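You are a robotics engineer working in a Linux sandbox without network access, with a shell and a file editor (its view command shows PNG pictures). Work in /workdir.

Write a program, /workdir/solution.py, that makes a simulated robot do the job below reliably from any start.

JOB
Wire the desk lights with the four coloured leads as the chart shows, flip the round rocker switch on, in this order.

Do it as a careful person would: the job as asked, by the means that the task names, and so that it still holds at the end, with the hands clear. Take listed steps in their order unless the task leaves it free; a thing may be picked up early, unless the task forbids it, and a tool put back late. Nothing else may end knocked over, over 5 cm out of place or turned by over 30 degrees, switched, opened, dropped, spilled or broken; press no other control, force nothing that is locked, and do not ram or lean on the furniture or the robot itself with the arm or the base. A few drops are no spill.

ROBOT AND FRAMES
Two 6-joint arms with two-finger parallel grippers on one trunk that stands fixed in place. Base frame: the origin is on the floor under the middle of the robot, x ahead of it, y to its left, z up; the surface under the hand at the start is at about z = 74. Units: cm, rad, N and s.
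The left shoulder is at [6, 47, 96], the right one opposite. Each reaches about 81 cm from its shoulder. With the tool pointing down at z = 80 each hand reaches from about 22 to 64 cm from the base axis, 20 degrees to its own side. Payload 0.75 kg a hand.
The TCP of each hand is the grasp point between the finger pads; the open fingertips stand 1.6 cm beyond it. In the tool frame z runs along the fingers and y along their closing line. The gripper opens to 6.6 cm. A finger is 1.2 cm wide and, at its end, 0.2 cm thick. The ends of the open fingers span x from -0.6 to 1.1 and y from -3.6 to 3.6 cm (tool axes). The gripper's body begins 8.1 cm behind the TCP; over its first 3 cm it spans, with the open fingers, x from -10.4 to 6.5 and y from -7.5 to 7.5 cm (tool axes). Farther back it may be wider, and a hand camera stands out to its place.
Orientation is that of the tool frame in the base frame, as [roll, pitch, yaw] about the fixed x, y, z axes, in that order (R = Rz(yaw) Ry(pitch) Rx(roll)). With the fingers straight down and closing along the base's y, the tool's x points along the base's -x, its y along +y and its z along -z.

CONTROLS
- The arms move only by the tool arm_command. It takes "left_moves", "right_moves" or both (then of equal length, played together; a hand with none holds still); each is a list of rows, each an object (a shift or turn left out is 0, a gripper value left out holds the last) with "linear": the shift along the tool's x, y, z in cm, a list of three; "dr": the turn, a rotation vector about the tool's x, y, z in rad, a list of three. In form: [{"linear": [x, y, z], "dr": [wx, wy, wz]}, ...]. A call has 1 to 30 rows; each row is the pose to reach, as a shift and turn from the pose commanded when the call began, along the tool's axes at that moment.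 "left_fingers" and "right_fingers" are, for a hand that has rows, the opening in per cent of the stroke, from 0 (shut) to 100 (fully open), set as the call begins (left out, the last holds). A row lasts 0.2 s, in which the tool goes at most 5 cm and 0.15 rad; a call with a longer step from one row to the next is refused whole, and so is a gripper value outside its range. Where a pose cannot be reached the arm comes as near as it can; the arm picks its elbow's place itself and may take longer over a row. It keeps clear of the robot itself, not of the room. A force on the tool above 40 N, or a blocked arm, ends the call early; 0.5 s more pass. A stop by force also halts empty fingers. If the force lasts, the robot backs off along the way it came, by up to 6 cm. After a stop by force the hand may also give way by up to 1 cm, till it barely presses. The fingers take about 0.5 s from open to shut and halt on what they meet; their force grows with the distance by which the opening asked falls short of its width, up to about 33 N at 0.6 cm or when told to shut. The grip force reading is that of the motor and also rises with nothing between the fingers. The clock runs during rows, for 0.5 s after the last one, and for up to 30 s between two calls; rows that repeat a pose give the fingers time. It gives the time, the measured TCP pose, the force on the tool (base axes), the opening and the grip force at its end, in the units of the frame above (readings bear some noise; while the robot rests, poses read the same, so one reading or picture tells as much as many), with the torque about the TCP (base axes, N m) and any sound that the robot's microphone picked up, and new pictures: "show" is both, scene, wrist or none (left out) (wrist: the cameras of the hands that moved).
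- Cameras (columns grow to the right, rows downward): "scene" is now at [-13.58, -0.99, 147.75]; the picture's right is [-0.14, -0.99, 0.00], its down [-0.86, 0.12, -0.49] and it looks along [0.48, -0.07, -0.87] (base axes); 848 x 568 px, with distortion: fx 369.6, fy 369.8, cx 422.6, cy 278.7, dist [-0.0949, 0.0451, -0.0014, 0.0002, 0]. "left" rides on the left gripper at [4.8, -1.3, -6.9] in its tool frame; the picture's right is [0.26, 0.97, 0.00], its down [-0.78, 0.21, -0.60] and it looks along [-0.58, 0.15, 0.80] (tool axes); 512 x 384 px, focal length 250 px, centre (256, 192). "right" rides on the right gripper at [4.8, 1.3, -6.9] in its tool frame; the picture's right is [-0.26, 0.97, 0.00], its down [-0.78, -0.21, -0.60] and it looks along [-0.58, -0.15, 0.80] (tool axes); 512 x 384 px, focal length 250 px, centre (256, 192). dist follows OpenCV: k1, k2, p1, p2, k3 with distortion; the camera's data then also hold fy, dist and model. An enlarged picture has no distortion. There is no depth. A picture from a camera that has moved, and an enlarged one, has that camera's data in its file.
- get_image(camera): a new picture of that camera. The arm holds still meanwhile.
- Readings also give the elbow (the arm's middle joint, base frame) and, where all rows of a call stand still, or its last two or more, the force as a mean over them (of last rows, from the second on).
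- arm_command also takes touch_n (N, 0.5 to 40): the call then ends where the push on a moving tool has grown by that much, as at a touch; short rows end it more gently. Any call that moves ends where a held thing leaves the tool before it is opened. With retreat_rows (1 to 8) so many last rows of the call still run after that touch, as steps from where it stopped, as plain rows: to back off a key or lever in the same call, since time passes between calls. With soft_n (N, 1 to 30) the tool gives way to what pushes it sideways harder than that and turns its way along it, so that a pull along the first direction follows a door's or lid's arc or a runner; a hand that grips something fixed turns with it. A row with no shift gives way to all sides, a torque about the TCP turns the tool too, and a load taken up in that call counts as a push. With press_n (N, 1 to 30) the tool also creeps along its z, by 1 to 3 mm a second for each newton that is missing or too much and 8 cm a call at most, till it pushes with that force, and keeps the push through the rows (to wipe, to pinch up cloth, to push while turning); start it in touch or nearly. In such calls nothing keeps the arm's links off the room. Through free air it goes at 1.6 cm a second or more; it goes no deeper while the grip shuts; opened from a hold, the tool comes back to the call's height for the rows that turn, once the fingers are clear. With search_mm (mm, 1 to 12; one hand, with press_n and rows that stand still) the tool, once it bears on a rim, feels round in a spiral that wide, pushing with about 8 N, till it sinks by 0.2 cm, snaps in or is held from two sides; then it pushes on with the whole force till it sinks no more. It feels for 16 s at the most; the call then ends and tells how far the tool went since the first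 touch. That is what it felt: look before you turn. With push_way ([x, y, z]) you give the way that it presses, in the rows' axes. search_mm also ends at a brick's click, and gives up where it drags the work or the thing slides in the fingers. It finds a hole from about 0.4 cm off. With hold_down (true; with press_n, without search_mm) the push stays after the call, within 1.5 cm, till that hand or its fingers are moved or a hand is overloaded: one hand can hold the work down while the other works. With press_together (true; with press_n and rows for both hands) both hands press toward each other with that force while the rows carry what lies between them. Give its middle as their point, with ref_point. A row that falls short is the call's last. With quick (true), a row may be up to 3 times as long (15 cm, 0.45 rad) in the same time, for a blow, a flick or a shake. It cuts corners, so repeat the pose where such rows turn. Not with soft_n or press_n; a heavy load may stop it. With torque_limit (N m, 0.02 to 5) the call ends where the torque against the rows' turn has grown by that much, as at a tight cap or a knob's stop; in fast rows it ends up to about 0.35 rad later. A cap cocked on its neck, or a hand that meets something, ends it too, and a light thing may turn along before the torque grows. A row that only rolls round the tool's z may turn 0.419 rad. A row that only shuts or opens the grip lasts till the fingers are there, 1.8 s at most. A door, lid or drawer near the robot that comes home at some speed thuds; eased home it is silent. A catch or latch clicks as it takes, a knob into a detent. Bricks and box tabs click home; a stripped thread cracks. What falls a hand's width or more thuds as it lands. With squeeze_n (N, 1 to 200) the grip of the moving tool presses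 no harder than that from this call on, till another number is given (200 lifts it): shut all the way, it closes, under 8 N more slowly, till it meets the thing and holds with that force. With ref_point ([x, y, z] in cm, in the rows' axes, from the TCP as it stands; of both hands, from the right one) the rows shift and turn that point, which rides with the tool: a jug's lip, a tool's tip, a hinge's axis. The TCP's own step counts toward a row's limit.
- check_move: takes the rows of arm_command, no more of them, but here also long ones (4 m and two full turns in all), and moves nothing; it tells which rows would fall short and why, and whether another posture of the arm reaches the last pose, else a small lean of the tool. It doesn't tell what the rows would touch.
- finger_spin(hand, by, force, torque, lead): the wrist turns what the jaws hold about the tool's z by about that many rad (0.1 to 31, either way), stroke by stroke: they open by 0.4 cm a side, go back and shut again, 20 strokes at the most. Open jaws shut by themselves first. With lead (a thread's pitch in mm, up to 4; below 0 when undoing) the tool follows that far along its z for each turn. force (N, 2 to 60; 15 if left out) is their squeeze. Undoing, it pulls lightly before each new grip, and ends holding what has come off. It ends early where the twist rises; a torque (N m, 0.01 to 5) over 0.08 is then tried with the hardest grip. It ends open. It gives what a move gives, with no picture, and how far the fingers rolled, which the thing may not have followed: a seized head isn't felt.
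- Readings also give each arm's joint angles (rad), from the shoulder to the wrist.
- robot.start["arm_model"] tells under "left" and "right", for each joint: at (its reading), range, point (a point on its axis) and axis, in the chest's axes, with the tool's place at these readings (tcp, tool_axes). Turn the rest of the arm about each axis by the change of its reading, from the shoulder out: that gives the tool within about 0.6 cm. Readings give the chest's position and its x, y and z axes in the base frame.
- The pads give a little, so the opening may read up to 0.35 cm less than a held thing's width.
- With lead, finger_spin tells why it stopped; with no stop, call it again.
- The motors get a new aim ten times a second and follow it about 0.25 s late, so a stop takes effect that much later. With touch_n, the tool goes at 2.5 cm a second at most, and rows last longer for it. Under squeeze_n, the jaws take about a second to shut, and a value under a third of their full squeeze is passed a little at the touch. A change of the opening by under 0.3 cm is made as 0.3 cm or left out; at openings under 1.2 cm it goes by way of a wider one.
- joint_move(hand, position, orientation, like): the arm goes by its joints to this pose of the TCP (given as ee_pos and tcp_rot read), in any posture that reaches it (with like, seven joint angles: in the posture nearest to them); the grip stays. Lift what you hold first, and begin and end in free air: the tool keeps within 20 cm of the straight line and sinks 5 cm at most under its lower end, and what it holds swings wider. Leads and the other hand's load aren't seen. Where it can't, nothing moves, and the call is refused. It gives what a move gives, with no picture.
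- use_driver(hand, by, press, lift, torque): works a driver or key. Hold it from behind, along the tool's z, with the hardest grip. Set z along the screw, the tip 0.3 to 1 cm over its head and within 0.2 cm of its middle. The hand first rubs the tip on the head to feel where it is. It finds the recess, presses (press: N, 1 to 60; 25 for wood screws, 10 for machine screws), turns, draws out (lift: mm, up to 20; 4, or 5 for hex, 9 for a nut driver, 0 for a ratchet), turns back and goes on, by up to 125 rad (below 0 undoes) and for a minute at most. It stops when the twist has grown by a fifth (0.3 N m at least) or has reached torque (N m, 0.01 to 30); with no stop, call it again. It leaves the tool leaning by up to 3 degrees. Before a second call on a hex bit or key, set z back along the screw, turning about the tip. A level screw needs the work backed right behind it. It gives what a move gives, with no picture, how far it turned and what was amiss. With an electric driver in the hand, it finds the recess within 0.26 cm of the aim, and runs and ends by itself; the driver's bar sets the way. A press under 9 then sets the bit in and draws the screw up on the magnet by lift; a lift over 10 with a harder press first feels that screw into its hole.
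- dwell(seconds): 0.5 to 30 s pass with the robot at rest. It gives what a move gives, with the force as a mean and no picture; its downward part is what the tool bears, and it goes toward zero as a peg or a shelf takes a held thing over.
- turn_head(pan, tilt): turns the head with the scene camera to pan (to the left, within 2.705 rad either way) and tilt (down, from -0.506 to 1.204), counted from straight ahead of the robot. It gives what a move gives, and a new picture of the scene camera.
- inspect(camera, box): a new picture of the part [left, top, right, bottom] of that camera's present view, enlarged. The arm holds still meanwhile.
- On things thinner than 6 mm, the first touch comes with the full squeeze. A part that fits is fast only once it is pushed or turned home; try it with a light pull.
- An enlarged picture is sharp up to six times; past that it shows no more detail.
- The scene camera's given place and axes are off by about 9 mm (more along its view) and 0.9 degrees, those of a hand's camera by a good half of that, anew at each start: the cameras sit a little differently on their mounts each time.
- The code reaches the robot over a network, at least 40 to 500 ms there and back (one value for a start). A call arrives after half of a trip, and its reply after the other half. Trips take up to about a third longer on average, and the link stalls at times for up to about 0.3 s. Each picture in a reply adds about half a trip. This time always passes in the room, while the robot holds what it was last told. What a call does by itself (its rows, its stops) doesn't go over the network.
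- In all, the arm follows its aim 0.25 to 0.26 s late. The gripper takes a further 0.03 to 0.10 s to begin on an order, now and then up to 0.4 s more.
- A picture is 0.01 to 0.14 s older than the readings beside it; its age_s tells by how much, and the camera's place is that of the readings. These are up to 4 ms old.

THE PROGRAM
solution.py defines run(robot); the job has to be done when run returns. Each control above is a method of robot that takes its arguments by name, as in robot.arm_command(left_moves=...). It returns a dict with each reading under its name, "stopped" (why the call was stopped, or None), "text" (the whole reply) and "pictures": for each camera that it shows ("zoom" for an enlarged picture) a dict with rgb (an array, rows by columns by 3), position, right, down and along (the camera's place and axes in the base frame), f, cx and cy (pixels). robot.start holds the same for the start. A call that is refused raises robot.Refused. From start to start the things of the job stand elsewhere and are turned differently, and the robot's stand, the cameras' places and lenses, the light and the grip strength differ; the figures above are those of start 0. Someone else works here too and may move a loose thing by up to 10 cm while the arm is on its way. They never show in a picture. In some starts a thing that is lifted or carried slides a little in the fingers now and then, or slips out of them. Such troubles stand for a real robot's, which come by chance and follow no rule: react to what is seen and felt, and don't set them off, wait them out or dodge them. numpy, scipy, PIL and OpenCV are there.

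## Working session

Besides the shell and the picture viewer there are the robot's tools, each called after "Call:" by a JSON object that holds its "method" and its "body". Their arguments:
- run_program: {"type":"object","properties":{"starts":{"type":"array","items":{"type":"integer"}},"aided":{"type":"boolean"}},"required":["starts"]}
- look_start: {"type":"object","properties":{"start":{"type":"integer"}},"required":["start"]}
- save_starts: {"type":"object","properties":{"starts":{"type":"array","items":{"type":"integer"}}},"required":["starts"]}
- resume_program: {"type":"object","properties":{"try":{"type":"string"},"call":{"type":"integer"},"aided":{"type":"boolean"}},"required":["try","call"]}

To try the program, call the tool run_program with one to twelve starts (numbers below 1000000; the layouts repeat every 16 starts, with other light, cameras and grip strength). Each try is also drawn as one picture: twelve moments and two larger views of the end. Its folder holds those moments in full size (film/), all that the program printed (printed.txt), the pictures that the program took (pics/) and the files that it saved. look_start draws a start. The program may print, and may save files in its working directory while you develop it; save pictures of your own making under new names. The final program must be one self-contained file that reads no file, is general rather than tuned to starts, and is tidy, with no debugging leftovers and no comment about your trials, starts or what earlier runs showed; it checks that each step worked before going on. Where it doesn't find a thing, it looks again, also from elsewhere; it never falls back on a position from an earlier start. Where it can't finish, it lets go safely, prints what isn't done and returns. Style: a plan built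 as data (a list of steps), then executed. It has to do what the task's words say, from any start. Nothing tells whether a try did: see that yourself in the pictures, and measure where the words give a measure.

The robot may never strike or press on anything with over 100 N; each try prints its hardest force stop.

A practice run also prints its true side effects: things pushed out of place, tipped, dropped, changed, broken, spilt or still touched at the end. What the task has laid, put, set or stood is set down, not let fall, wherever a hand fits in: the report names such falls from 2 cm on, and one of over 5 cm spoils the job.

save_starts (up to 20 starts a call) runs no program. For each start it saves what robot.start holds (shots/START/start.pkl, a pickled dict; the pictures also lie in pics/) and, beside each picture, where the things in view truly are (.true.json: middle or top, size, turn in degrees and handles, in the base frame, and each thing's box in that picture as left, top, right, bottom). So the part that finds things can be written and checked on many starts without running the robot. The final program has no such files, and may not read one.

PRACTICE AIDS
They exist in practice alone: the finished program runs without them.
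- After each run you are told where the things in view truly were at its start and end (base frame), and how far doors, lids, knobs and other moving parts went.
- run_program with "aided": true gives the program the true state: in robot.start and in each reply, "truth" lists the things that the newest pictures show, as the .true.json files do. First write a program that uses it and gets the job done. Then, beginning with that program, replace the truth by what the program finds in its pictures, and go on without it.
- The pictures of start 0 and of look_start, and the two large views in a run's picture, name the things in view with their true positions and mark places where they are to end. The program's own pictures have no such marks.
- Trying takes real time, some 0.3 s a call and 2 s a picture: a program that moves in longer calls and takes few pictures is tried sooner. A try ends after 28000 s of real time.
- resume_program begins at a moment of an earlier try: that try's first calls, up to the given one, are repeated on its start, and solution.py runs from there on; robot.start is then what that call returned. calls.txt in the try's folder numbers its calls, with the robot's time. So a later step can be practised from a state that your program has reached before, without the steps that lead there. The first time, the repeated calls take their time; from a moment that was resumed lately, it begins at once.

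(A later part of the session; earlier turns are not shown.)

View /workdir/tmp/s122d.png

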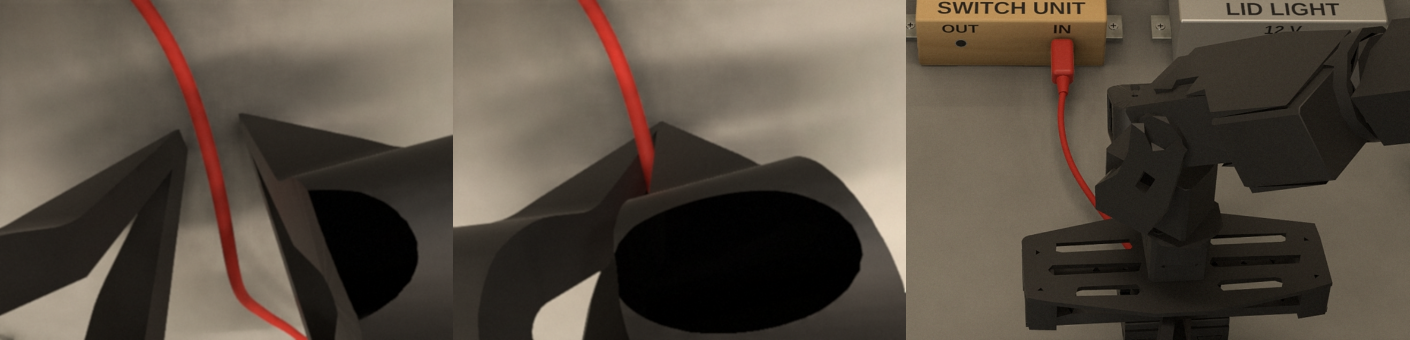

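```bash
cd /workdir && ls src && wc -l src/* && cat build.sh && diff -r tmp/src_v6 src
```

```text
a_head.py
b_view.py
c_arm.py
d_calib.py
e_socket.py
f_plug.py
g_panel.py
h_desk.py
i_job.py
j_plan.py
  112 src/a_head.py
   90 src/b_view.py
  305 src/c_arm.py
  142 src/d_calib.py
   84 src/e_socket.py
  193 src/f_plug.py
   48 src/g_panel.py
  161 src/h_desk.py
  461 src/i_job.py
   51 src/j_plan.py
 1647 total
#!/bin/bash
# build.sh [extra files appended]
cd /workdir; cat src/[a-z]_*.py "$@" > solution.py; python3 -m py_compile solution.py && rm -rf __pycache__; wc -l solution.py
diff -r tmp/src_v6/d_calib.py src/d_calib.py
4,5c4,5
<     """The fingers are what stays dark in all of a hand's pictures."""
<     level = cv2.GaussianBlur(np.percentile([v.grey for v in views], 70, axis=0), (0, 0), 0.8)
---
>     """The fingers are the large patches that stay dark in all of a hand's pictures."""
>     level = cv2.GaussianBlur(np.percentile([v.grey for v in views], 85, axis=0), (0, 0), 0.8)
7c7,9
<     return cv2.morphologyEx((level < (dark + bright) / 2).astype(np.uint8), cv2.MORPH_OPEN, disc(1))
---
>     mask = cv2.morphologyEx((level < (dark + bright) / 2).astype(np.uint8), cv2.MORPH_OPEN, disc(1))
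>     _, labels, stats, _ = cv2.connectedComponentsWithStats(mask)
>     return mask * (stats[labels, cv2.CC_STAT_AREA] > 3000)
diff -r tmp/src_v6/f_plug.py src/f_plug.py
182a183,193
> def refine_stretch(stretch, view):
>     """Shifts a stretch sideways onto the cable that a close view shows."""
>     seen = view.on_plane(np.argwhere(view.masks[stretch.colour])[:, ::-1], stretch.place)
>     along, aside, _ = ((seen - stretch.place) @ stretch.axes).T
>     aside = aside[(np.abs(along) < 0.5) & (np.abs(aside) < 3.5)]
>     if not len(aside):
>         raise Trouble(f"the {stretch.colour} cable is not where it was seen")
>     middle = np.median(aside[np.abs(aside - aside[np.abs(aside).argmin()]) < 0.5])
>     return Plug(stretch.colour, stretch.place + middle * stretch.axes[:, 1], stretch.axes)
> 
> 
diff -r tmp/src_v6/i_job.py src/i_job.py
12a13
>         self.caught = 0     # after a lifted lead got caught, how many more tugs may be made to free it
83a85,115
>     def penned(self, place, colour, survey):
>         """Whether a place lies between the boxes and the loop of another lead that is wired."""
>         wired = {self.desk.colours[socket] for socket in self.homes} - {colour}
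>         return any(((np.abs(points[:, 1] - place[1]) < 0.5) & (points[:, 0] < place[0] + 1)).any()
>                    for points in map(survey.cables.get, wired))
> 
>     def plan_tug(self, colour, survey):
>         """The arm, its pitch, the stretch of cable to take and the shift that draws a plug into the open."""
>         own = survey.cables[colour][self.desk.room(survey.cables[colour]) > 4]
>         if not len(own):
>             raise Trouble(f"the {colour} lead is not in sight")
>         source = survey.loose[0].place if survey.loose else own[own[:, 0].argmin()]
>         tethers = self.desk.sockets[list(survey.gaps)]
>         penned = partial(self.penned, colour=colour, survey=survey)
> 
>         def worth(goal):
>             return np.linalg.norm(goal - source) - 0.4 * abs(self.desk.room(goal) - 12) - 8 * penned(goal)
> 
>         stretches = cable_stretches(colour, own, survey.others(colour), source)
>         for stretch in sorted(stretches, key=lambda s: penned(s.place)):
>             if way := self.way_to_pick(stretch):
>                 arm, pitch = way
>                 pose = shifted(self.grasp(arm, stretch, pitch), UP)
>                 goals = [shifted(pose, length * rot_z(angle)[:, 0])
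>                          for length in (9, 14) for angle in np.radians(range(0, 360, 20))]
>                 goals = [goal[:3] for goal in goals if self.desk.room(goal[:3]) > 7 and arm.reaches(goal) and all(
>                     np.linalg.norm(goal[:3] - t) < max(25, np.linalg.norm(pose[:3] - t)) for t in tethers)]
>                 if goals:
>                     return arm, pitch, stretch, max(goals, key=worth) - pose[:3]
>         raise Trouble(f"the {colour} lead is out of reach")
> 
99,100c131
<     def pick(self, arm, plug, pitch):
<         """Takes a plug up from the desk, after a close look at it."""
---
>     def hover_over(self, arm, plug, pitch):
102a134,137
> 
>     def pick(self, arm, plug, pitch):
>         """Takes a plug up from the desk, after a close look at it."""
>         self.hover_over(arm, plug, pitch)
150a186
>         self.caught = 3
151a188
>         self.caught = 0
172,185c209,215
<         own = survey.cables[colour][self.desk.room(survey.cables[colour]) > 4]
<         if not len(own):
<             raise Trouble(f"the {colour} lead is not in sight")
<         source = survey.loose[0].place if survey.loose else own[own[:, 0].argmin()]
<         tethers = self.desk.sockets[list(survey.gaps)]
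<         for stretch in cable_stretches(colour, own, survey.others(colour), source):
<             if way := self.way_to_pick(stretch):
<                 arm, pitch = way
<                 pose = self.grasp(arm, stretch, pitch, -0.2)
<                 goals = [shifted(pose, 9 * rot_z(angle)[:, 0] + UP) for angle in np.radians(range(0, 360, 20))]
<                 goals = [goal for goal in goals if self.desk.room(goal[:3]) > 7 and arm.reaches(goal) and all(
<                     np.linalg.norm(goal[:3] - t) < max(25, np.linalg.norm(pose[:3] - t)) for t in tethers)]
<                 if goals:
<                     break
---
>         arm, pitch, stretch, shift = self.plan_tug(colour, survey)
>         self.hover_over(arm, stretch, pitch)
>         stretch = refine_stretch(stretch, self.desk.paint(arm.look(stretch.place, 1.7)))
>         for depth in (0.2, 0.7):
>             self.descend(arm, self.grasp(arm, stretch, pitch, -depth))
>             if arm.width() > 0.1:
>                 break
187,191d216
<             raise Trouble(f"the {colour} lead is out of reach")
<         goal = max(goals, key=lambda g: np.linalg.norm(g[:3] - source) - 0.4 * abs(self.desk.room(g[:3]) - 12))
<         arm.move(shifted(pose, 10 * UP), shifted(pose, HOVER * UP), step=4.0)
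<         self.descend(arm, pose)
<         if arm.width() < 0.1:
193c218,219
<         arm.move(shifted(pose, UP), goal, shifted(goal, -0.8 * UP), step=1.2)
---
>         pose = self.grasp(arm, stretch, pitch)
>         arm.move(shifted(pose, UP), shifted(pose, UP + shift), shifted(pose, shift), step=1.2)
276,277c302,303
<     def lay_out(self, colour, survey):
<         """Lifts a loose lead out from among the others and lays it before its sockets.
---
>     def lay_out(self, colour, survey, plugs):
>         """Lifts a loose lead by one of some plugs out from among the others and lays it before its sockets.
282c308
<         for plug in filter(self.way_to_pick, survey.loose):
---
>         for plug in plugs:
310c336
<     def finish(self, socket, survey):
---
>     def finish(self, socket, survey, plug):
312d337
<         plug = survey.loose[0]
342a368,369
>             handy = [plug for plug in survey.loose
>                      if self.way_to_pick(plug) and not (self.caught and self.penned(plug.place, colour, survey))]
346,347c373,374
<                 elif self.fumbles > 3 or not any(map(self.way_to_pick, survey.loose)):
<                     self.fumbles = 0
---
>                 elif self.fumbles > 3 or not handy:
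>                     self.fumbles, self.caught = 0, max(0, self.caught - 1)
350c377
<                     self.lay_out(colour, survey)
---
>                     self.lay_out(colour, survey, handy)
352c379
<                     self.finish(empty[0], survey)
---
>                     self.finish(empty[0], survey, handy[0])
```

```bash
cd /workdir && cat tmp/red122.py; cat tmp/dev.py; cat tmp/trace.py
```

```text
REPLAY = ('031_start122', 57)
def _order(s, attempt):
    s.order = ('red',); s.homes.update({0: 0.1, 1: 0.1})
    for arm in s.arms: arm.anchor()
Job.choose_order = _order
def wiring(job): return [Step('wire red', partial(job.wire, 'red'), 3), Step('wire yellow', partial(job.wire, 'yellow'), 6)]
_wrap(Job, 'plan_tug', None, lambda r, *a: f'{r[0].name} {r[1]:.2f} {_d(r[2])} {r[3]}')
_wrap(None, 'refine_stretch', None, lambda r, *a: _d(r))


# ---- development harness
import pickle as _pk, os as _os, time as _time
np.set_printoptions(precision=2, suppress=True, linewidth=200)
REPLAY = None
class _Rec:
    def __init__(s, robot):
        s._r = robot; s.start = robot.start; s.Refused = robot.Refused; s.n = 0; s.old = []
        if REPLAY:
            with open(f'/workdir/runs/{REPLAY[0]}/calls.pkl', 'rb') as f: s.old = [_pk.load(f) for _ in range(REPLAY[1] + 1)]
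            s.start = s._dec(s.old[0][2])
        s.f = open('calls.pkl', 'wb'); s._keep('start', {}, s.start)
        _os.makedirs('dbg', exist_ok=True)
    def _dec(s, r):
        return dict(r, pictures={c: dict(p, rgb=cv2.imdecode(p['rgb'], -1)) for c, p in r['pictures'].items()})
    def _keep(s, name, kw, r):
        d = dict(r); d['pictures'] = {c: dict(p, rgb=cv2.imencode('.png', p['rgb'])[1]) for c, p in (r.get('pictures') or {}).items()}
        _pk.dump((name, kw, d), s.f); s.f.flush()
    def __getattr__(s, name):
        def call(**kw):
            if s.n + 1 < len(s.old):
                assert s.old[s.n + 1][0] == name, (s.n + 1, name, s.old[s.n + 1][0])
                r = s._dec(s.old[s.n + 1][2])
            else: r = getattr(s._r, name)(**kw)
            s.n += 1; s._keep(name, kw, r); s.t = r.get('time_s', getattr(s, 't', 0))
            if r.get('stopped'): print(f'   [call {s.n}] STOP', r['stopped'][:250])
            for l in r['text'].split('\n'):
                if 'out of reach' in l or 'sound' in l or 'heard' in l: print(f'   [call {s.n}]', l[:170])
            return r
        return call
def _d(x):
    if isinstance(x, Plug): return f'<{x.colour} {x.place} {np.degrees(x.heading):.0f} fit {x.fit:.2f}>'
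    if isinstance(x, Arm): return x.name
    if isinstance(x, Survey): return f'{" ".join(map(_d, x.loose))} gaps ' + str({k: round(float(v), 2) for k, v in x.gaps.items()})
    if isinstance(x, (float, np.floating)): return f'{x:.2f}'
    if isinstance(x, (View, list)): return '..'
    return str(x)
_R = [None]
def _wrap(owner, name, pre=None, post=None):
    f = getattr(owner, name) if owner else globals()[name]
    def g(*a, **k):
        if pre: print(f'[{_R[0].n}]', name, pre(*a, **k))
        r = f(*a, **k)
        if post: print(f'[{_R[0].n}]  ', name, '->', post(r, *a, **k))
        return r
    if owner: setattr(owner, name, g)
    else: globals()[name] = g
_args = lambda s, *a, **k: ' '.join(map(_d, a))
for _n in ('pick', 'insert', 'lay_down', 'switch_on', 'push_home'): _wrap(Job, _n, _args)
_wrap(Job, 'hoist', lambda s, a, o, t: f'{a.name} over {o[:2]} tail {t[:2]}')
_wrap(Desk, 'survey', None, lambda r, *a: _d(r))
_wrap(Job, 'choose_order', None, lambda r, s, *a: (s.order, s.desk.sockets[[0, -1]].ravel()))
_wrap(None, 'calibrate', None, lambda r, *a: r)
_wrap(None, 'landing_for', None, lambda r, v, p, a: f'{_d(p)} {r}')
_wrap(Job, 'measure_hold', None, lambda r, s, arm: f'{s.held[arm].place} pitch {np.degrees(math.atan2(s.held[arm].axes[2, 0], -s.held[arm].axes[0, 0])):.1f}')
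_wrap(Arm, 'grip', None, lambda r, s, o: f'{o} width {s.width()} miss {s.miss()}')
_wrap(Arm, 'seek', lambda s, w, n: f'{n} miss {s.miss()} pose {np.degrees(s.aim[3:]).round()}', lambda r, s, *a: f"{r} went {s.reply.get(f'the {s.name} tool went since the first touch')} pose {np.degrees(s.aim[3:]).round()} t {s.reply['time_s']}")
_wrap(Arm, 'yielding', lambda s, f, t: f"{np.linalg.norm(f):.0f} after {s.reply[f'{s.name}_force']} tip {s.tool()[0] + s.tool()[1] @ t} pose {np.degrees(s.pose()[3:]).round()}")
_wrap(Arm, 'push', None, lambda r, s, p, t, *a: f"{r} {s.reply[f'{s.name}_force']} tip {s.tool()[0] + s.tool()[1] @ t}")
_wrap(Job, 'tug', lambda s, c, sv: c)
_wrap(None, 'lamps_lit', None, lambda r, *a: r)
class _Late(Exception): pass
_sv = Desk.survey
def _limited(s, c):
    if _R[0].t > LIMIT: raise _Late('time limit of the trial')
    return _sv(s, c)
Desk.survey = _limited; LIMIT = 2000
_run = run
def run(robot):
    _R[0] = _Rec(robot); t = _time.time()
    import sys, traceback
    out = sys.stdout; sys.stdout = open('log.txt', 'w', buffering=1)
    try: _run(_R[0])
    except Exception: traceback.print_exc(file=sys.stdout)
    finally: sys.stdout = out
    L = open('log.txt').read().split('\n')
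    print(*[l[:150] for l in L if l.startswith(('Trying', 'Not done', 'The lights')) or 'Error' in l][-8:], f'real {_time.time() - t:.0f}', sep='\n')
```

```bash
cd /workdir && cat src/i_job.py src/j_plan.py
```

```text
# --------------------------------------------------------------------------- the job

class Job:
    """Moves the leads and works the switch."""

    def __init__(self, robot):
        self.robot = robot
        self.arms = [Arm(robot, "left"), Arm(robot, "right")]
        self.desk = Desk(self.arms, Head(robot))
        self.order = []     # the colours in the order in which they are wired
        self.held = {}      # for each hand that holds one, the plug in the tool's frame
        self.fumbles = 0    # how often in a row the handling of a plug has failed
        self.caught = 0     # after a lifted lead got caught, how many more tugs may be made to free it
        self.homes = {}     # for each socket, the gap at which its plug was seen when it had just snapped in
        self.unlit = None   # a view of the lamps from before the switch was touched

    # ----------------------------------------------------------------------- planning

    def choose_order(self, attempt):
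        """Orders the leads so that few loose plugs, least of all those with far to go, get a lead laid over them."""
        loose = self.desk.survey(list(HUES)).loose
        if {plug.colour for plug in loose} != set(HUES):
            raise Trouble("a lead is not in sight")
        spans = {colour: self.desk.sockets[self.desk.ends(colour), 1] for colour in HUES}

        def covered(order):
            return sum(20 + abs(plug.place[1] - spans[later].mean())
                       for first, later in itertools.combinations(order, 2) for plug in loose
                       if plug.colour == later and spans[first][1] - 4 < plug.place[1] < spans[first][0] + 4)

        self.order = min(itertools.permutations(HUES), key=covered)

    def grasp(self, arm, plug, pitch, lift=0.0):
        """The pose that has a lying plug's middle between the fingertips."""
        height = 0.1 + lift + 1.6 * math.cos(pitch) + 0.6 * abs(math.sin(pitch))
        place = plug.place - (height - PLUG_WIDTH / 2) * math.tan(pitch) * rot_z(plug.heading)[:, 0]
        place[2] = self.desk.level(place) + height
        return arm.as_pose(place, axes_of([0, 0, 0, plug.heading, pitch, 0]))

    def can_pick(self, arm, plug, pitch, spare=0.04):
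        """Whether a grasp is within reach and keeps the fingers off the boxes."""
        pose = self.grasp(arm, plug, pitch)
        fingers = pose[:3] + np.r_[finger_hull(GRASP_OPENING, 1), finger_hull(GRASP_OPENING, -1)] @ axes_of(pose).T
        return (self.desk.room(fingers).min() > 0.3 and arm.reaches(pose, spare)
                and arm.reaches(shifted(pose, HOVER * UP), spare))

    def way_to_pick(self, plug, ways=None):
        """The first of some (arm, pitch) pairs that can take a plug up, or None."""
        if ways is None:
            ways = [(arm, pitch) for pitch in np.r_[PITCHES, 0, -0.2, -0.4] for arm in self.arms]
        return next(((arm, pitch) for arm, pitch in ways if self.can_pick(arm, plug, pitch)), None)

    def roll_for(self, arm, socket, held, spare=0.07):
        """The least roll about the socket's axis with which an arm gets a held plug there, or None."""
        for roll in -arm.side * ROLLS:
            if all(arm.reaches(carrying(arm, held, self.desk.seated(socket, gap, roll)), spare) for gap in (-0.5, 4)):
                return roll
        return None

    def ways_in(self, socket):
        """The (arm, pitch) pairs that can serve a socket, the most upright first."""
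        ways = [(abs(roll) + 0.02 * rank, arm, pitch) for arm in self.arms for rank, pitch in enumerate(PITCHES)
                if (roll := self.roll_for(arm, socket, usual_hold(pitch))) is not None and abs(roll) < rad(18)]
        if not ways:
            raise Trouble(f"socket {socket + 1} is out of reach")
        return [(arm, pitch) for _, arm, pitch in sorted(ways, key=lambda way: way[0])]

    def free_spot(self, socket, clutter, cost, allowed):
        """A clear place from which a plug can be taken to a socket, even if it comes to lie a little off."""
        ways, tree = self.ways_in(socket), KDTree(clutter[:, :2])
        shoulder, (left, right) = ways[0][0].shoulder, self.desk.sockets[[0, -1], 1]
        spots = [self.desk.lying(self.desk.colours[socket], back, y)
                 for back in np.arange(8, 25, 1.5) for y in np.arange(right - 7, left + 8, 1.5)]
        spots = [spot for spot in spots if np.linalg.norm((spot.place - shoulder)[:2]) < 60]
        spots.sort(key=lambda spot: cost(spot) - min(3.5, tree.query([spot.point(t)[:2] for t in (-2, 0, 2)])[0].min()))
        for margin in (3, 1.5, 0):
            for spot in spots:
                strays = [Plug(spot.colour, spot.place + margin * way, rot_z(heading))
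                          for way, heading in ((unit((spot.place - shoulder) * [1, 1, 0]), 0.6),
                                               (unit((spot.place - shoulder) * [1, 1, 0]), -0.6), (-AHEAD, 0))]
                if allowed(spot) and all(self.way_to_pick(stray, ways) for stray in strays):
                    return spot
        raise Trouble("no clear place was found for the plug")

    def penned(self, place, colour, survey):
        """Whether a place lies between the boxes and the loop of another lead that is wired."""
        wired = {self.desk.colours[socket] for socket in self.homes} - {colour}
        return any(((np.abs(points[:, 1] - place[1]) < 0.5) & (points[:, 0] < place[0] + 1)).any()
                   for points in map(survey.cables.get, wired))

    def plan_tug(self, colour, survey):
        """The arm, its pitch, the stretch of cable to take and the shift that draws a plug into the open."""
        own = survey.cables[colour][self.desk.room(survey.cables[colour]) > 4]
        if not len(own):
            raise Trouble(f"the {colour} lead is not in sight")
        source = survey.loose[0].place if survey.loose else own[own[:, 0].argmin()]
        tethers = self.desk.sockets[list(survey.gaps)]
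        penned = partial(self.penned, colour=colour, survey=survey)

        def worth(goal):
            return np.linalg.norm(goal - source) - 0.4 * abs(self.desk.room(goal) - 12) - 8 * penned(goal)

        stretches = cable_stretches(colour, own, survey.others(colour), source)
        for stretch in sorted(stretches, key=lambda s: penned(s.place)):
            if way := self.way_to_pick(stretch):
                arm, pitch = way
                pose = shifted(self.grasp(arm, stretch, pitch), UP)
                goals = [shifted(pose, length * rot_z(angle)[:, 0])
                         for length in (9, 14) for angle in np.radians(range(0, 360, 20))]
                goals = [goal[:3] for goal in goals if self.desk.room(goal[:3]) > 7 and arm.reaches(goal) and all(
                    np.linalg.norm(goal[:3] - t) < max(25, np.linalg.norm(pose[:3] - t)) for t in tethers)]
                if goals:
                    return arm, pitch, stretch, max(goals, key=worth) - pose[:3]
        raise Trouble(f"the {colour} lead is out of reach")

    # ----------------------------------------------------------------------- taking and carrying plugs

    def descend(self, arm, pose, back=0.0):
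        """Brings the part-open fingers down to a grasp, landing some way behind it, and shuts them."""
        axes = axes_of(pose)
        landing = shifted(pose, -back * rot_z(pose[3])[:, 0])
        arm.move(shifted(landing, -3.6 * axes[:, 2]), opening=GRASP_OPENING)
        arm.creep(*(shifted(landing, -height * axes[:, 2]) for height in (2.6, 1.7, 0)))
        if back:
            arm.move(pose, step=0.6)
        if arm.miss()[2] < -0.15:
            arm.creep(pose)
        arm.unload()
        arm.grip(0)

    def hover_over(self, arm, plug, pitch):
        hover = shifted(self.grasp(arm, plug, pitch), HOVER * UP)
        arm.move(shifted(hover, 5 * UP), hover, step=4.0, opening=STROKE)

    def pick(self, arm, plug, pitch):
        """Takes a plug up from the desk, after a close look at it."""
        self.hover_over(arm, plug, pitch)
        view = self.desk.paint(arm.look(plug.point(-0.7), 1.7))
        near = [p for p in plugs_in_view(view, plug.colour, self.desk.level(plug.place) + PLUG_WIDTH / 2,
                                         lambda point: np.linalg.norm(point - plug.place) < 4)
                if np.linalg.norm(p.place - plug.place) < 1.5 and p.fit > 0.35]
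        if not near:
            raise Trouble(f"the {plug.colour} plug is not where it was seen")
        plug = refine_plug(max(near, key=lambda p: p.fit + 0.1 * p.axes[:, 0] @ plug.axes[:, 0]),
                           [view], (0.4, 0.4, 0.03, 0.05, 0.03, 0.2))
        if plug.fit < 0.8 or not self.can_pick(arm, plug, pitch, -0.02):
            raise Trouble(f"the {plug.colour} plug does not lie as it seemed")
        back, lift, covered = landing_for(view, plug, self.fumbles)
        pose, along = self.grasp(arm, plug, pitch, lift), rot_z(plug.heading)[:, 0]
        if back < 0.7:
            pose, back = shifted(pose, -back * along), 0
        self.descend(arm, pose, back)
        if not PLUG_WIDTH - 0.3 < arm.width() < PLUG_WIDTH + 0.05:
            self.let_go(arm)
            raise Trouble(f"the fingers did not close on the {plug.colour} plug alone")
        place, axes = arm.tool()
        self.held[arm] = Plug(plug.colour, axes.T @ (plug.place - place) * [1, 0, 1], usual_hold(arm.pose()[4]).axes)
        if covered:
            arm.move(shifted(pose, 0.3 * UP), shifted(pose, 0.3 * UP - 4 * along), step=1.0)
        arm.move(shifted(arm.aim, CARRY * UP), step=1.5)
        self.check_hold(arm)

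    def check_hold(self, arm):
        if arm.width() < PLUG_WIDTH / 2:
            raise Trouble(f"the {self.held[arm].colour} plug slipped out")

    def standoff(self, pose):
        """A pose moved to carrying height and away from the boxes and what is plugged into them."""
        rise = self.desk.level(pose) + 1.8 + CARRY - pose[2]
        return shifted(pose, rise * UP - max(0, 9 - self.desk.room(pose[:3])) * self.desk.inward)

    def carry(self, arm, pose):
        """Brings the held plug over to just above a pose; a lead that hangs from it is laid in a loop on the way."""
        end = self.standoff(pose)
        if arm.aim[2] > end[2] + 12:
            way = [arm.aloft(point, end) for point in laying_path(arm.aim[:3] - 4 * UP, end[:3])]
        else:
            way = [self.standoff(arm.aim), end]
        arm.move(*way, shifted(pose, max(0, end[2] - 2 - pose[2]) * UP), step=2.2)
        self.check_hold(arm)

    def hoist(self, arm, over, tail):
        """Lifts the held lead clear of the others and brings its far plug to hang over a point."""
        start, top = arm.aim, self.desk.level(tail) + LEAD_LENGTH + 5
        peak, drop = (arm.within_reach(np.r_[point[:2], top]) for point in (over, tail))
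        self.caught = 3
        arm.move(*(arm.aloft(point, start) for point in np.linspace(start[:3], peak, 16)[1:]), touch_n=SNAG)
        self.caught = 0
        self.check_hold(arm)
        arm.move(*(arm.aloft(point, start) for point in np.linspace(peak, drop, 5)), step=1.5)
        self.check_hold(arm)

    def lay_down(self, arm, spot):
        """Sets the held plug on the desk."""
        pose = carrying(arm, self.held[arm], spot)
        pose[2] = max(pose[2], self.grasp(arm, spot, pose[4])[2] - 0.05)
        self.carry(arm, pose)
        arm.creep(shifted(pose, 0.9 * UP), pose)
        arm.unload()
        self.let_go(arm, 2 * GRASP_OPENING)

    def let_go(self, arm, opening=GRASP_OPENING):
        arm.grip(opening)
        self.held.pop(arm, None)
        arm.move(shifted(arm.aim, -3 * axes_of(arm.aim)[:, 2]), step=1.0)

    def tug(self, colour, survey):
        """Draws a plug that can't be taken, or isn't seen, into the open by its cable."""
        arm, pitch, stretch, shift = self.plan_tug(colour, survey)
        self.hover_over(arm, stretch, pitch)
        stretch = refine_stretch(stretch, self.desk.paint(arm.look(stretch.place, 1.7)))
        for depth in (0.2, 0.7):
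            self.descend(arm, self.grasp(arm, stretch, pitch, -depth))
            if arm.width() > 0.1:
                break
        else:
            raise Trouble(f"the fingers missed the {colour} cable")
        pose = self.grasp(arm, stretch, pitch)
        arm.move(shifted(pose, UP), shifted(pose, UP + shift), shifted(pose, shift), step=1.2)
        self.let_go(arm)

    # ----------------------------------------------------------------------- plugging in

    def measure_hold(self, arm):
        """Looks how the plug sits between the fingers now."""
        held = self.held[arm]
        place, axes = arm.tool()
        view = self.desk.paint(arm.look(place + axes @ held.place, 2.4))
        fits = []
        for ahead, tilt in ((0, 0), (0.5, 0), (-0.5, 0), (0, 0.3), (0, -0.3)):
            guess = Plug(held.colour, place + axes @ held.point(ahead), axes @ held.axes @ rot_y(tilt))
            fits.append(refine_plug(guess, [view], (0.3, 0.05, 0.15, 0.015, 0.15, 0.015)))
            if fits[-1].fit > 0.96:
                break
        plug = max(fits, key=lambda p: p.fit)
        tilt = turn_vector((axes @ held.axes).T @ plug.axes)[1]
        held = Plug(held.colour, axes.T @ (plug.place - place) * [1, 0, 1], held.axes @ rot_y(tilt))
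        overhang = (held.point(PLUG_LENGTH / 2) - FINGER_HULL[:4]) @ held.axes[:, 0]
        if plug.fit < 0.85 or overhang.min() < 0.1 or held.axes[2, 0] < -0.05:
            raise Trouble(f"the {held.colour} plug sits askew in the fingers")
        self.held[arm] = held

    def inserting(self, arm, socket, gap):
        """The pose that has the held plug on a socket's axis, a gap away from the box."""
        roll = self.roll_for(arm, socket, self.held[arm], 0.0)
        if roll is None:
            raise Trouble("the socket is out of reach with this hold")
        return carrying(arm, self.held[arm], self.desk.seated(socket, gap, roll))

    def line_up(self, arm, socket):
        """Brings the plug's tip before the hole, going only forward so that the joints' friction stays the same."""
        for _ in range(3):
            arm.move(self.inserting(arm, socket, 3), step=1.0)
            self.measure_hold(arm)
            arm.creep(*(self.inserting(arm, socket, BARREL + gap) for gap in (1.5, 1.05, 0.65, 0.3)))
            if np.linalg.norm(np.cross(arm.miss(), self.desk.inward)) < 0.15:
                break

    def work_in(self, arm, socket):
        """Pushes on a plug that has entered its socket, rocking it; tells if it snaps.

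        The plug pivots between the fingers and would jam, so they are kept level with the socket."""
        held, (place, axes) = self.held[arm], arm.tool()
        hole, inward = self.desk.sockets[socket], self.desk.inward
        front = place + axes @ held.point(PLUG_LENGTH / 2)
        if np.linalg.norm(np.cross(front - hole, inward)) > 0.8:
            return False
        middle = np.r_[front[:2], hole[2]] - PLUG_LENGTH / 2 * inward
        straight = axes_of(self.inserting(arm, socket, 0))
        rocked = [straight @ turn(0.025 * held.axes @ way) for way in (LEFT, UP, -LEFT, -UP, 0 * UP)]
        poses = [arm.as_pose(middle - turned @ held.place, turned) for turned in rocked]
        return arm.push(poses, held.place, inward, range(10, 29, 2), "snap")

    def insert(self, arm, socket):
        """Feels the held plug into a socket and pushes it in till it snaps."""
        self.homes.pop(socket, None)
        self.carry(arm, self.inserting(arm, socket, 4))
        for width in (4, 6):
            self.line_up(arm, socket)
            if arm.seek(self.desk.inward, width) or self.work_in(arm, socket):
                self.let_go(arm)
                return
            self.check_hold(arm)
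            arm.move(shifted(arm.aim, -1.5 * self.desk.inward), step=0.5)
        raise Trouble("the plug did not snap in")

    def push_home(self, socket, gap):
        """Takes a plug that is only part way in and pushes it on, or puts it in anew."""
        self.homes.pop(socket, None)
        arm, pitch = self.ways_in(socket)[0]
        held = usual_hold(pitch)
        pose = carrying(arm, held, self.desk.seated(socket, gap, self.roll_for(arm, socket, held)))
        arm.move(shifted(pose, 9 * UP - 3 * self.desk.inward), step=4.0)
        self.descend(arm, pose)
        self.held[arm] = Plug(self.desk.colours[socket], held.place, held.axes)
        if self.work_in(arm, socket) or gap < HOME_GAP:     # one that was nearly home goes back without a snap
            self.let_go(arm)
        else:
            arm.move(shifted(arm.aim, -3 * self.desk.inward), step=0.5)
            self.insert(arm, socket)

    def lay_out(self, colour, survey, plugs):
        """Lifts a loose lead by one of some plugs out from among the others and lays it before its sockets.

        The held plug goes straight into one of them if the same hand reaches that."""
        others, ends = survey.others(colour), self.desk.ends(colour)
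        tree, choices = KDTree(others), []
        for plug in plugs:
            direct = [(ways.index(way), way, socket) for socket in ends
                      if (way := self.way_to_pick(plug, ways := self.ways_in(socket)))]
            rank, way, socket = min(direct, key=lambda d: d[0], default=(20, self.way_to_pick(plug), None))
            crowding = len(tree.query_ball_point(plug.place, 2.2))
            choices.append((0.3 * rank + 0.15 * crowding - 20 * plug.fit, plug, way, socket))
        _, plug, (arm, pitch), socket = sorted(choices, key=lambda c: c[0])[self.fumbles // 2 % len(choices)]
        if socket is None:
            far = min(ends, key=lambda s: abs(self.desk.sockets[s, 1] - plug.place[1]))
            end = plug.place
        else:
            far, end = sum(ends) - socket, self.desk.sockets[socket]
        side = np.sign(self.desk.sockets[far, 1] - end[1])

        def cost(spot):
            span = side * (spot.place[1] - end[1])
            return (0.06 * np.linalg.norm(spot.place - self.desk.seated(far, 8).place)
                    + 0.15 * max(0, 22 - span) + 0.25 * max(0, span - 32))

        tail = self.free_spot(far, others, cost, lambda spot: arm.spans(spot.place + (LEAD_LENGTH + 5) * UP))
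        middle = np.r_[survey.cables[colour], [plug.place]].mean(0)
        self.pick(arm, plug, pitch)
        self.hoist(arm, np.r_[max(middle[0], HOIST_LIMIT), middle[1]], tail.point(3))
        if socket is None:
            self.lay_down(arm, self.desk.lying(colour, max(8, self.desk.room(plug.place)), plug.place[1]))
        else:
            self.insert(arm, socket)

    def finish(self, socket, survey, plug):
        """Takes a lead's second plug to its socket, or to where the hand that serves the socket gets it."""
        if way := self.way_to_pick(plug, self.ways_in(socket)):
            self.pick(way[0], plug, way[1])
            self.insert(way[0], socket)
            return
        arm, pitch = self.way_to_pick(plug)
        own = survey.cables[plug.colour]
        clutter = np.r_[survey.others(plug.colour), own[np.linalg.norm(own - plug.place, axis=1) > 8]]
        tether = self.desk.seated(next(iter(survey.gaps)), 4).place

        def cost(spot):
            return (0.02 * np.linalg.norm(spot.place - plug.place)
                    + 0.2 * max(0, np.linalg.norm(spot.point(-6) - tether) - 30))

        spot = self.free_spot(socket, clutter, cost, lambda spot: self.can_pick(arm, spot, pitch))
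        self.pick(arm, plug, pitch)
        self.lay_down(arm, spot)

    def standing_out(self, gaps):
        """The sockets whose plugs are not right in, or have been drawn out since they were."""
        return [socket for socket, gap in gaps.items()
                if gap > np.clip(self.homes.setdefault(socket, gap) + PLAY, HOME_GAP / 3, HOME_GAP)]

    def wire(self, colour, attempt):
        """Works on a lead till both of its plugs are seen to be right in."""
        for _ in range(6):
            survey = self.desk.survey([colour])
            empty = [socket for socket in self.desk.ends(colour) if socket not in survey.gaps]
            proud = self.standing_out(survey.gaps)
            if not empty and not proud:
                return
            handy = [plug for plug in survey.loose
                     if self.way_to_pick(plug) and not (self.caught and self.penned(plug.place, colour, survey))]
            try:
                if proud:
                    self.push_home(proud[0], survey.gaps[proud[0]])
                elif self.fumbles > 3 or not handy:
                    self.fumbles, self.caught = 0, max(0, self.caught - 1)
                    self.tug(colour, survey)
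                elif len(empty) == 2:
                    self.lay_out(colour, survey, handy)
                else:
                    self.finish(empty[0], survey, handy[0])
            except Trouble:
                self.fumbles += 1
                raise
            self.fumbles = 0
        raise Trouble("its plugs are still not in")

    def check_wiring(self, attempt):
        """Makes sure that every plug is still home."""
        gaps = self.desk.survey(list(HUES)).gaps
        for socket, colour in enumerate(self.desk.colours):
            if socket not in gaps or socket in self.standing_out(gaps):
                self.wire(colour, attempt)
                raise Trouble(f"the plug of socket {socket + 1} was not right in")

    # ----------------------------------------------------------------------- the switch

    def switch_on(self, attempt):
        """Presses the rocker's ON side with the shut fingers and sees that the lamps light."""
        desk = self.desk
        desk.clear_view()
        self.unlit = self.unlit or desk.head.look(desk.box_tops(), WIDE_SPAN)
        centre, on_side = desk.find_switch()
        arm = self.arms[int(centre[1] < 0)]
        angles = np.r_[arm.bearing(centre), rad(36), 0]
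        tip = FINGER_CORNER * [1, 0, 1]

        def pose(height):
            spot = centre + (0.6, 0.75, 0.45)[attempt % 3] * on_side + height * UP
            return np.r_[spot - axes_of(np.r_[0, 0, 0, angles]) @ tip, angles]

        arm.move(shifted(pose(8), -3 * desk.inward), pose(4), step=4.0, opening=0)
        arm.creep(pose(3.2), pose(2.4), pose(1.7), pose(1.1), pose(0.7))
        arm.push([pose(0.6)] * 3, tip, -UP, (6, 12, 18, 24, 30), "click")
        arm.move(pose(4), step=1.0)
        desk.clear_view()
        if lamps_lit(self.unlit, desk.head.look(desk.box_tops(), WIDE_SPAN), desk.box_tops(), desk.inward) < 2:
            raise Trouble("the lamps did not light up")

    # ----------------------------------------------------------------------- when something goes wrong

    def recover(self):
        """Sets down what is held and takes the hands out of the way."""
        for arm in self.arms:
            for attempt in range(4):
                try:
                    if arm in self.held and arm.width() > PLUG_WIDTH / 2 and attempt < 2:
                        back = np.clip(self.desk.room(arm.aim[:3]), 10, 17)
                        self.lay_down(arm, self.desk.lying(self.held[arm].colour, back, arm.aim[1]))
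                    elif arm in self.held or arm.width() < PLUG_WIDTH + 0.6:
                        self.let_go(arm)
                    arm.park()
                    break
                except (Trouble, self.robot.Refused) as trouble:
                    print(f"Clearing the {arm.name} hand: {trouble}")


def usual_hold(pitch):
    """A level plug in the frame of a hand that took it with some pitch."""
    return Plug("", np.array([0, 0, 1.1]), (rot_y(-pitch) @ DOWN).T)


def carrying(arm, held, goal):
    """The pose that puts a held plug at a goal."""
    axes = goal.axes @ held.axes.T
    return arm.as_pose(goal.place - axes @ held.place, axes)


def laying_path(top, end):
    """The hand's way down that lays a hanging lead in a loop, which bulges toward the robot."""
    t = np.linspace(0, 1, 25)[:, None]
    room = (min(top[0], end[0]) - LOOP_LIMIT) / 0.75
    for size in range(6, 70, 2):
        back, aside = min(size, room) * AHEAD, max(0, size - room) * np.sign(top[1] - end[1]) * LEFT
        path = ((1 - t) ** 3 * top + 3 * (1 - t) ** 2 * t * (top - back + aside)
                + 3 * (1 - t) * t ** 2 * (end - back - aside) + t ** 3 * end)
        laid = np.r_[0, np.cumsum(np.linalg.norm(np.diff(path[:, :2], axis=0), axis=1))]
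        if laid[-1] > 0.92 * (top[2] - end[2]):
            break
    path[:, 2] = top[2] + (end[2] - top[2]) * laid / laid[-1]
    return path


# --------------------------------------------------------------------------- the plan

@dataclass
class Step:
    what: str
    action: object      # called with the number of the attempt
    attempts: int = 3
    vital: bool = True  # nothing can follow if it fails


def preparation(job):
    return [Step("move the hands out of the view", job.desk.clear_view),
            Step("find the sockets", job.desk.find_sockets),
            Step("read the chart", job.desk.read_chart),
            Step("calibrate the hands and cameras", job.desk.calibrate),
            Step("find the leads", job.choose_order)]


def wiring(job):
    return [*(Step(f"wire the {colour} lead", partial(job.wire, colour), 10, vital=False) for colour in job.order),
            Step("have all the plugs right in", job.check_wiring, 8),
            Step("flip the rocker switch on", job.switch_on, 4),
            Step("take the hands away", job.desk.clear_view)]


def execute(job, plan):
    """Carries out the steps in turn; returns those that are not done."""
    failed = []
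    for index, step in enumerate(plan):
        for attempt in range(step.attempts):
            try:
                step.action(attempt)
                break
            except (Trouble, job.robot.Refused) as trouble:
                print(f"Trying to {step.what}: {trouble}")
                job.recover()
        else:
            if step.vital:
                return failed + plan[index:]
            failed.append(step)
    return []


def run(robot):
    job = Job(robot)
    left = [step.what for step in execute(job, preparation(job))]
    if left:
        left += ["wire the lights", "flip the rocker switch on"]
    else:
        left = [step.what for step in execute(job, wiring(job))]
    print("Not done: " + "; ".join(left) if left else "The lights are wired and switched on.")
```

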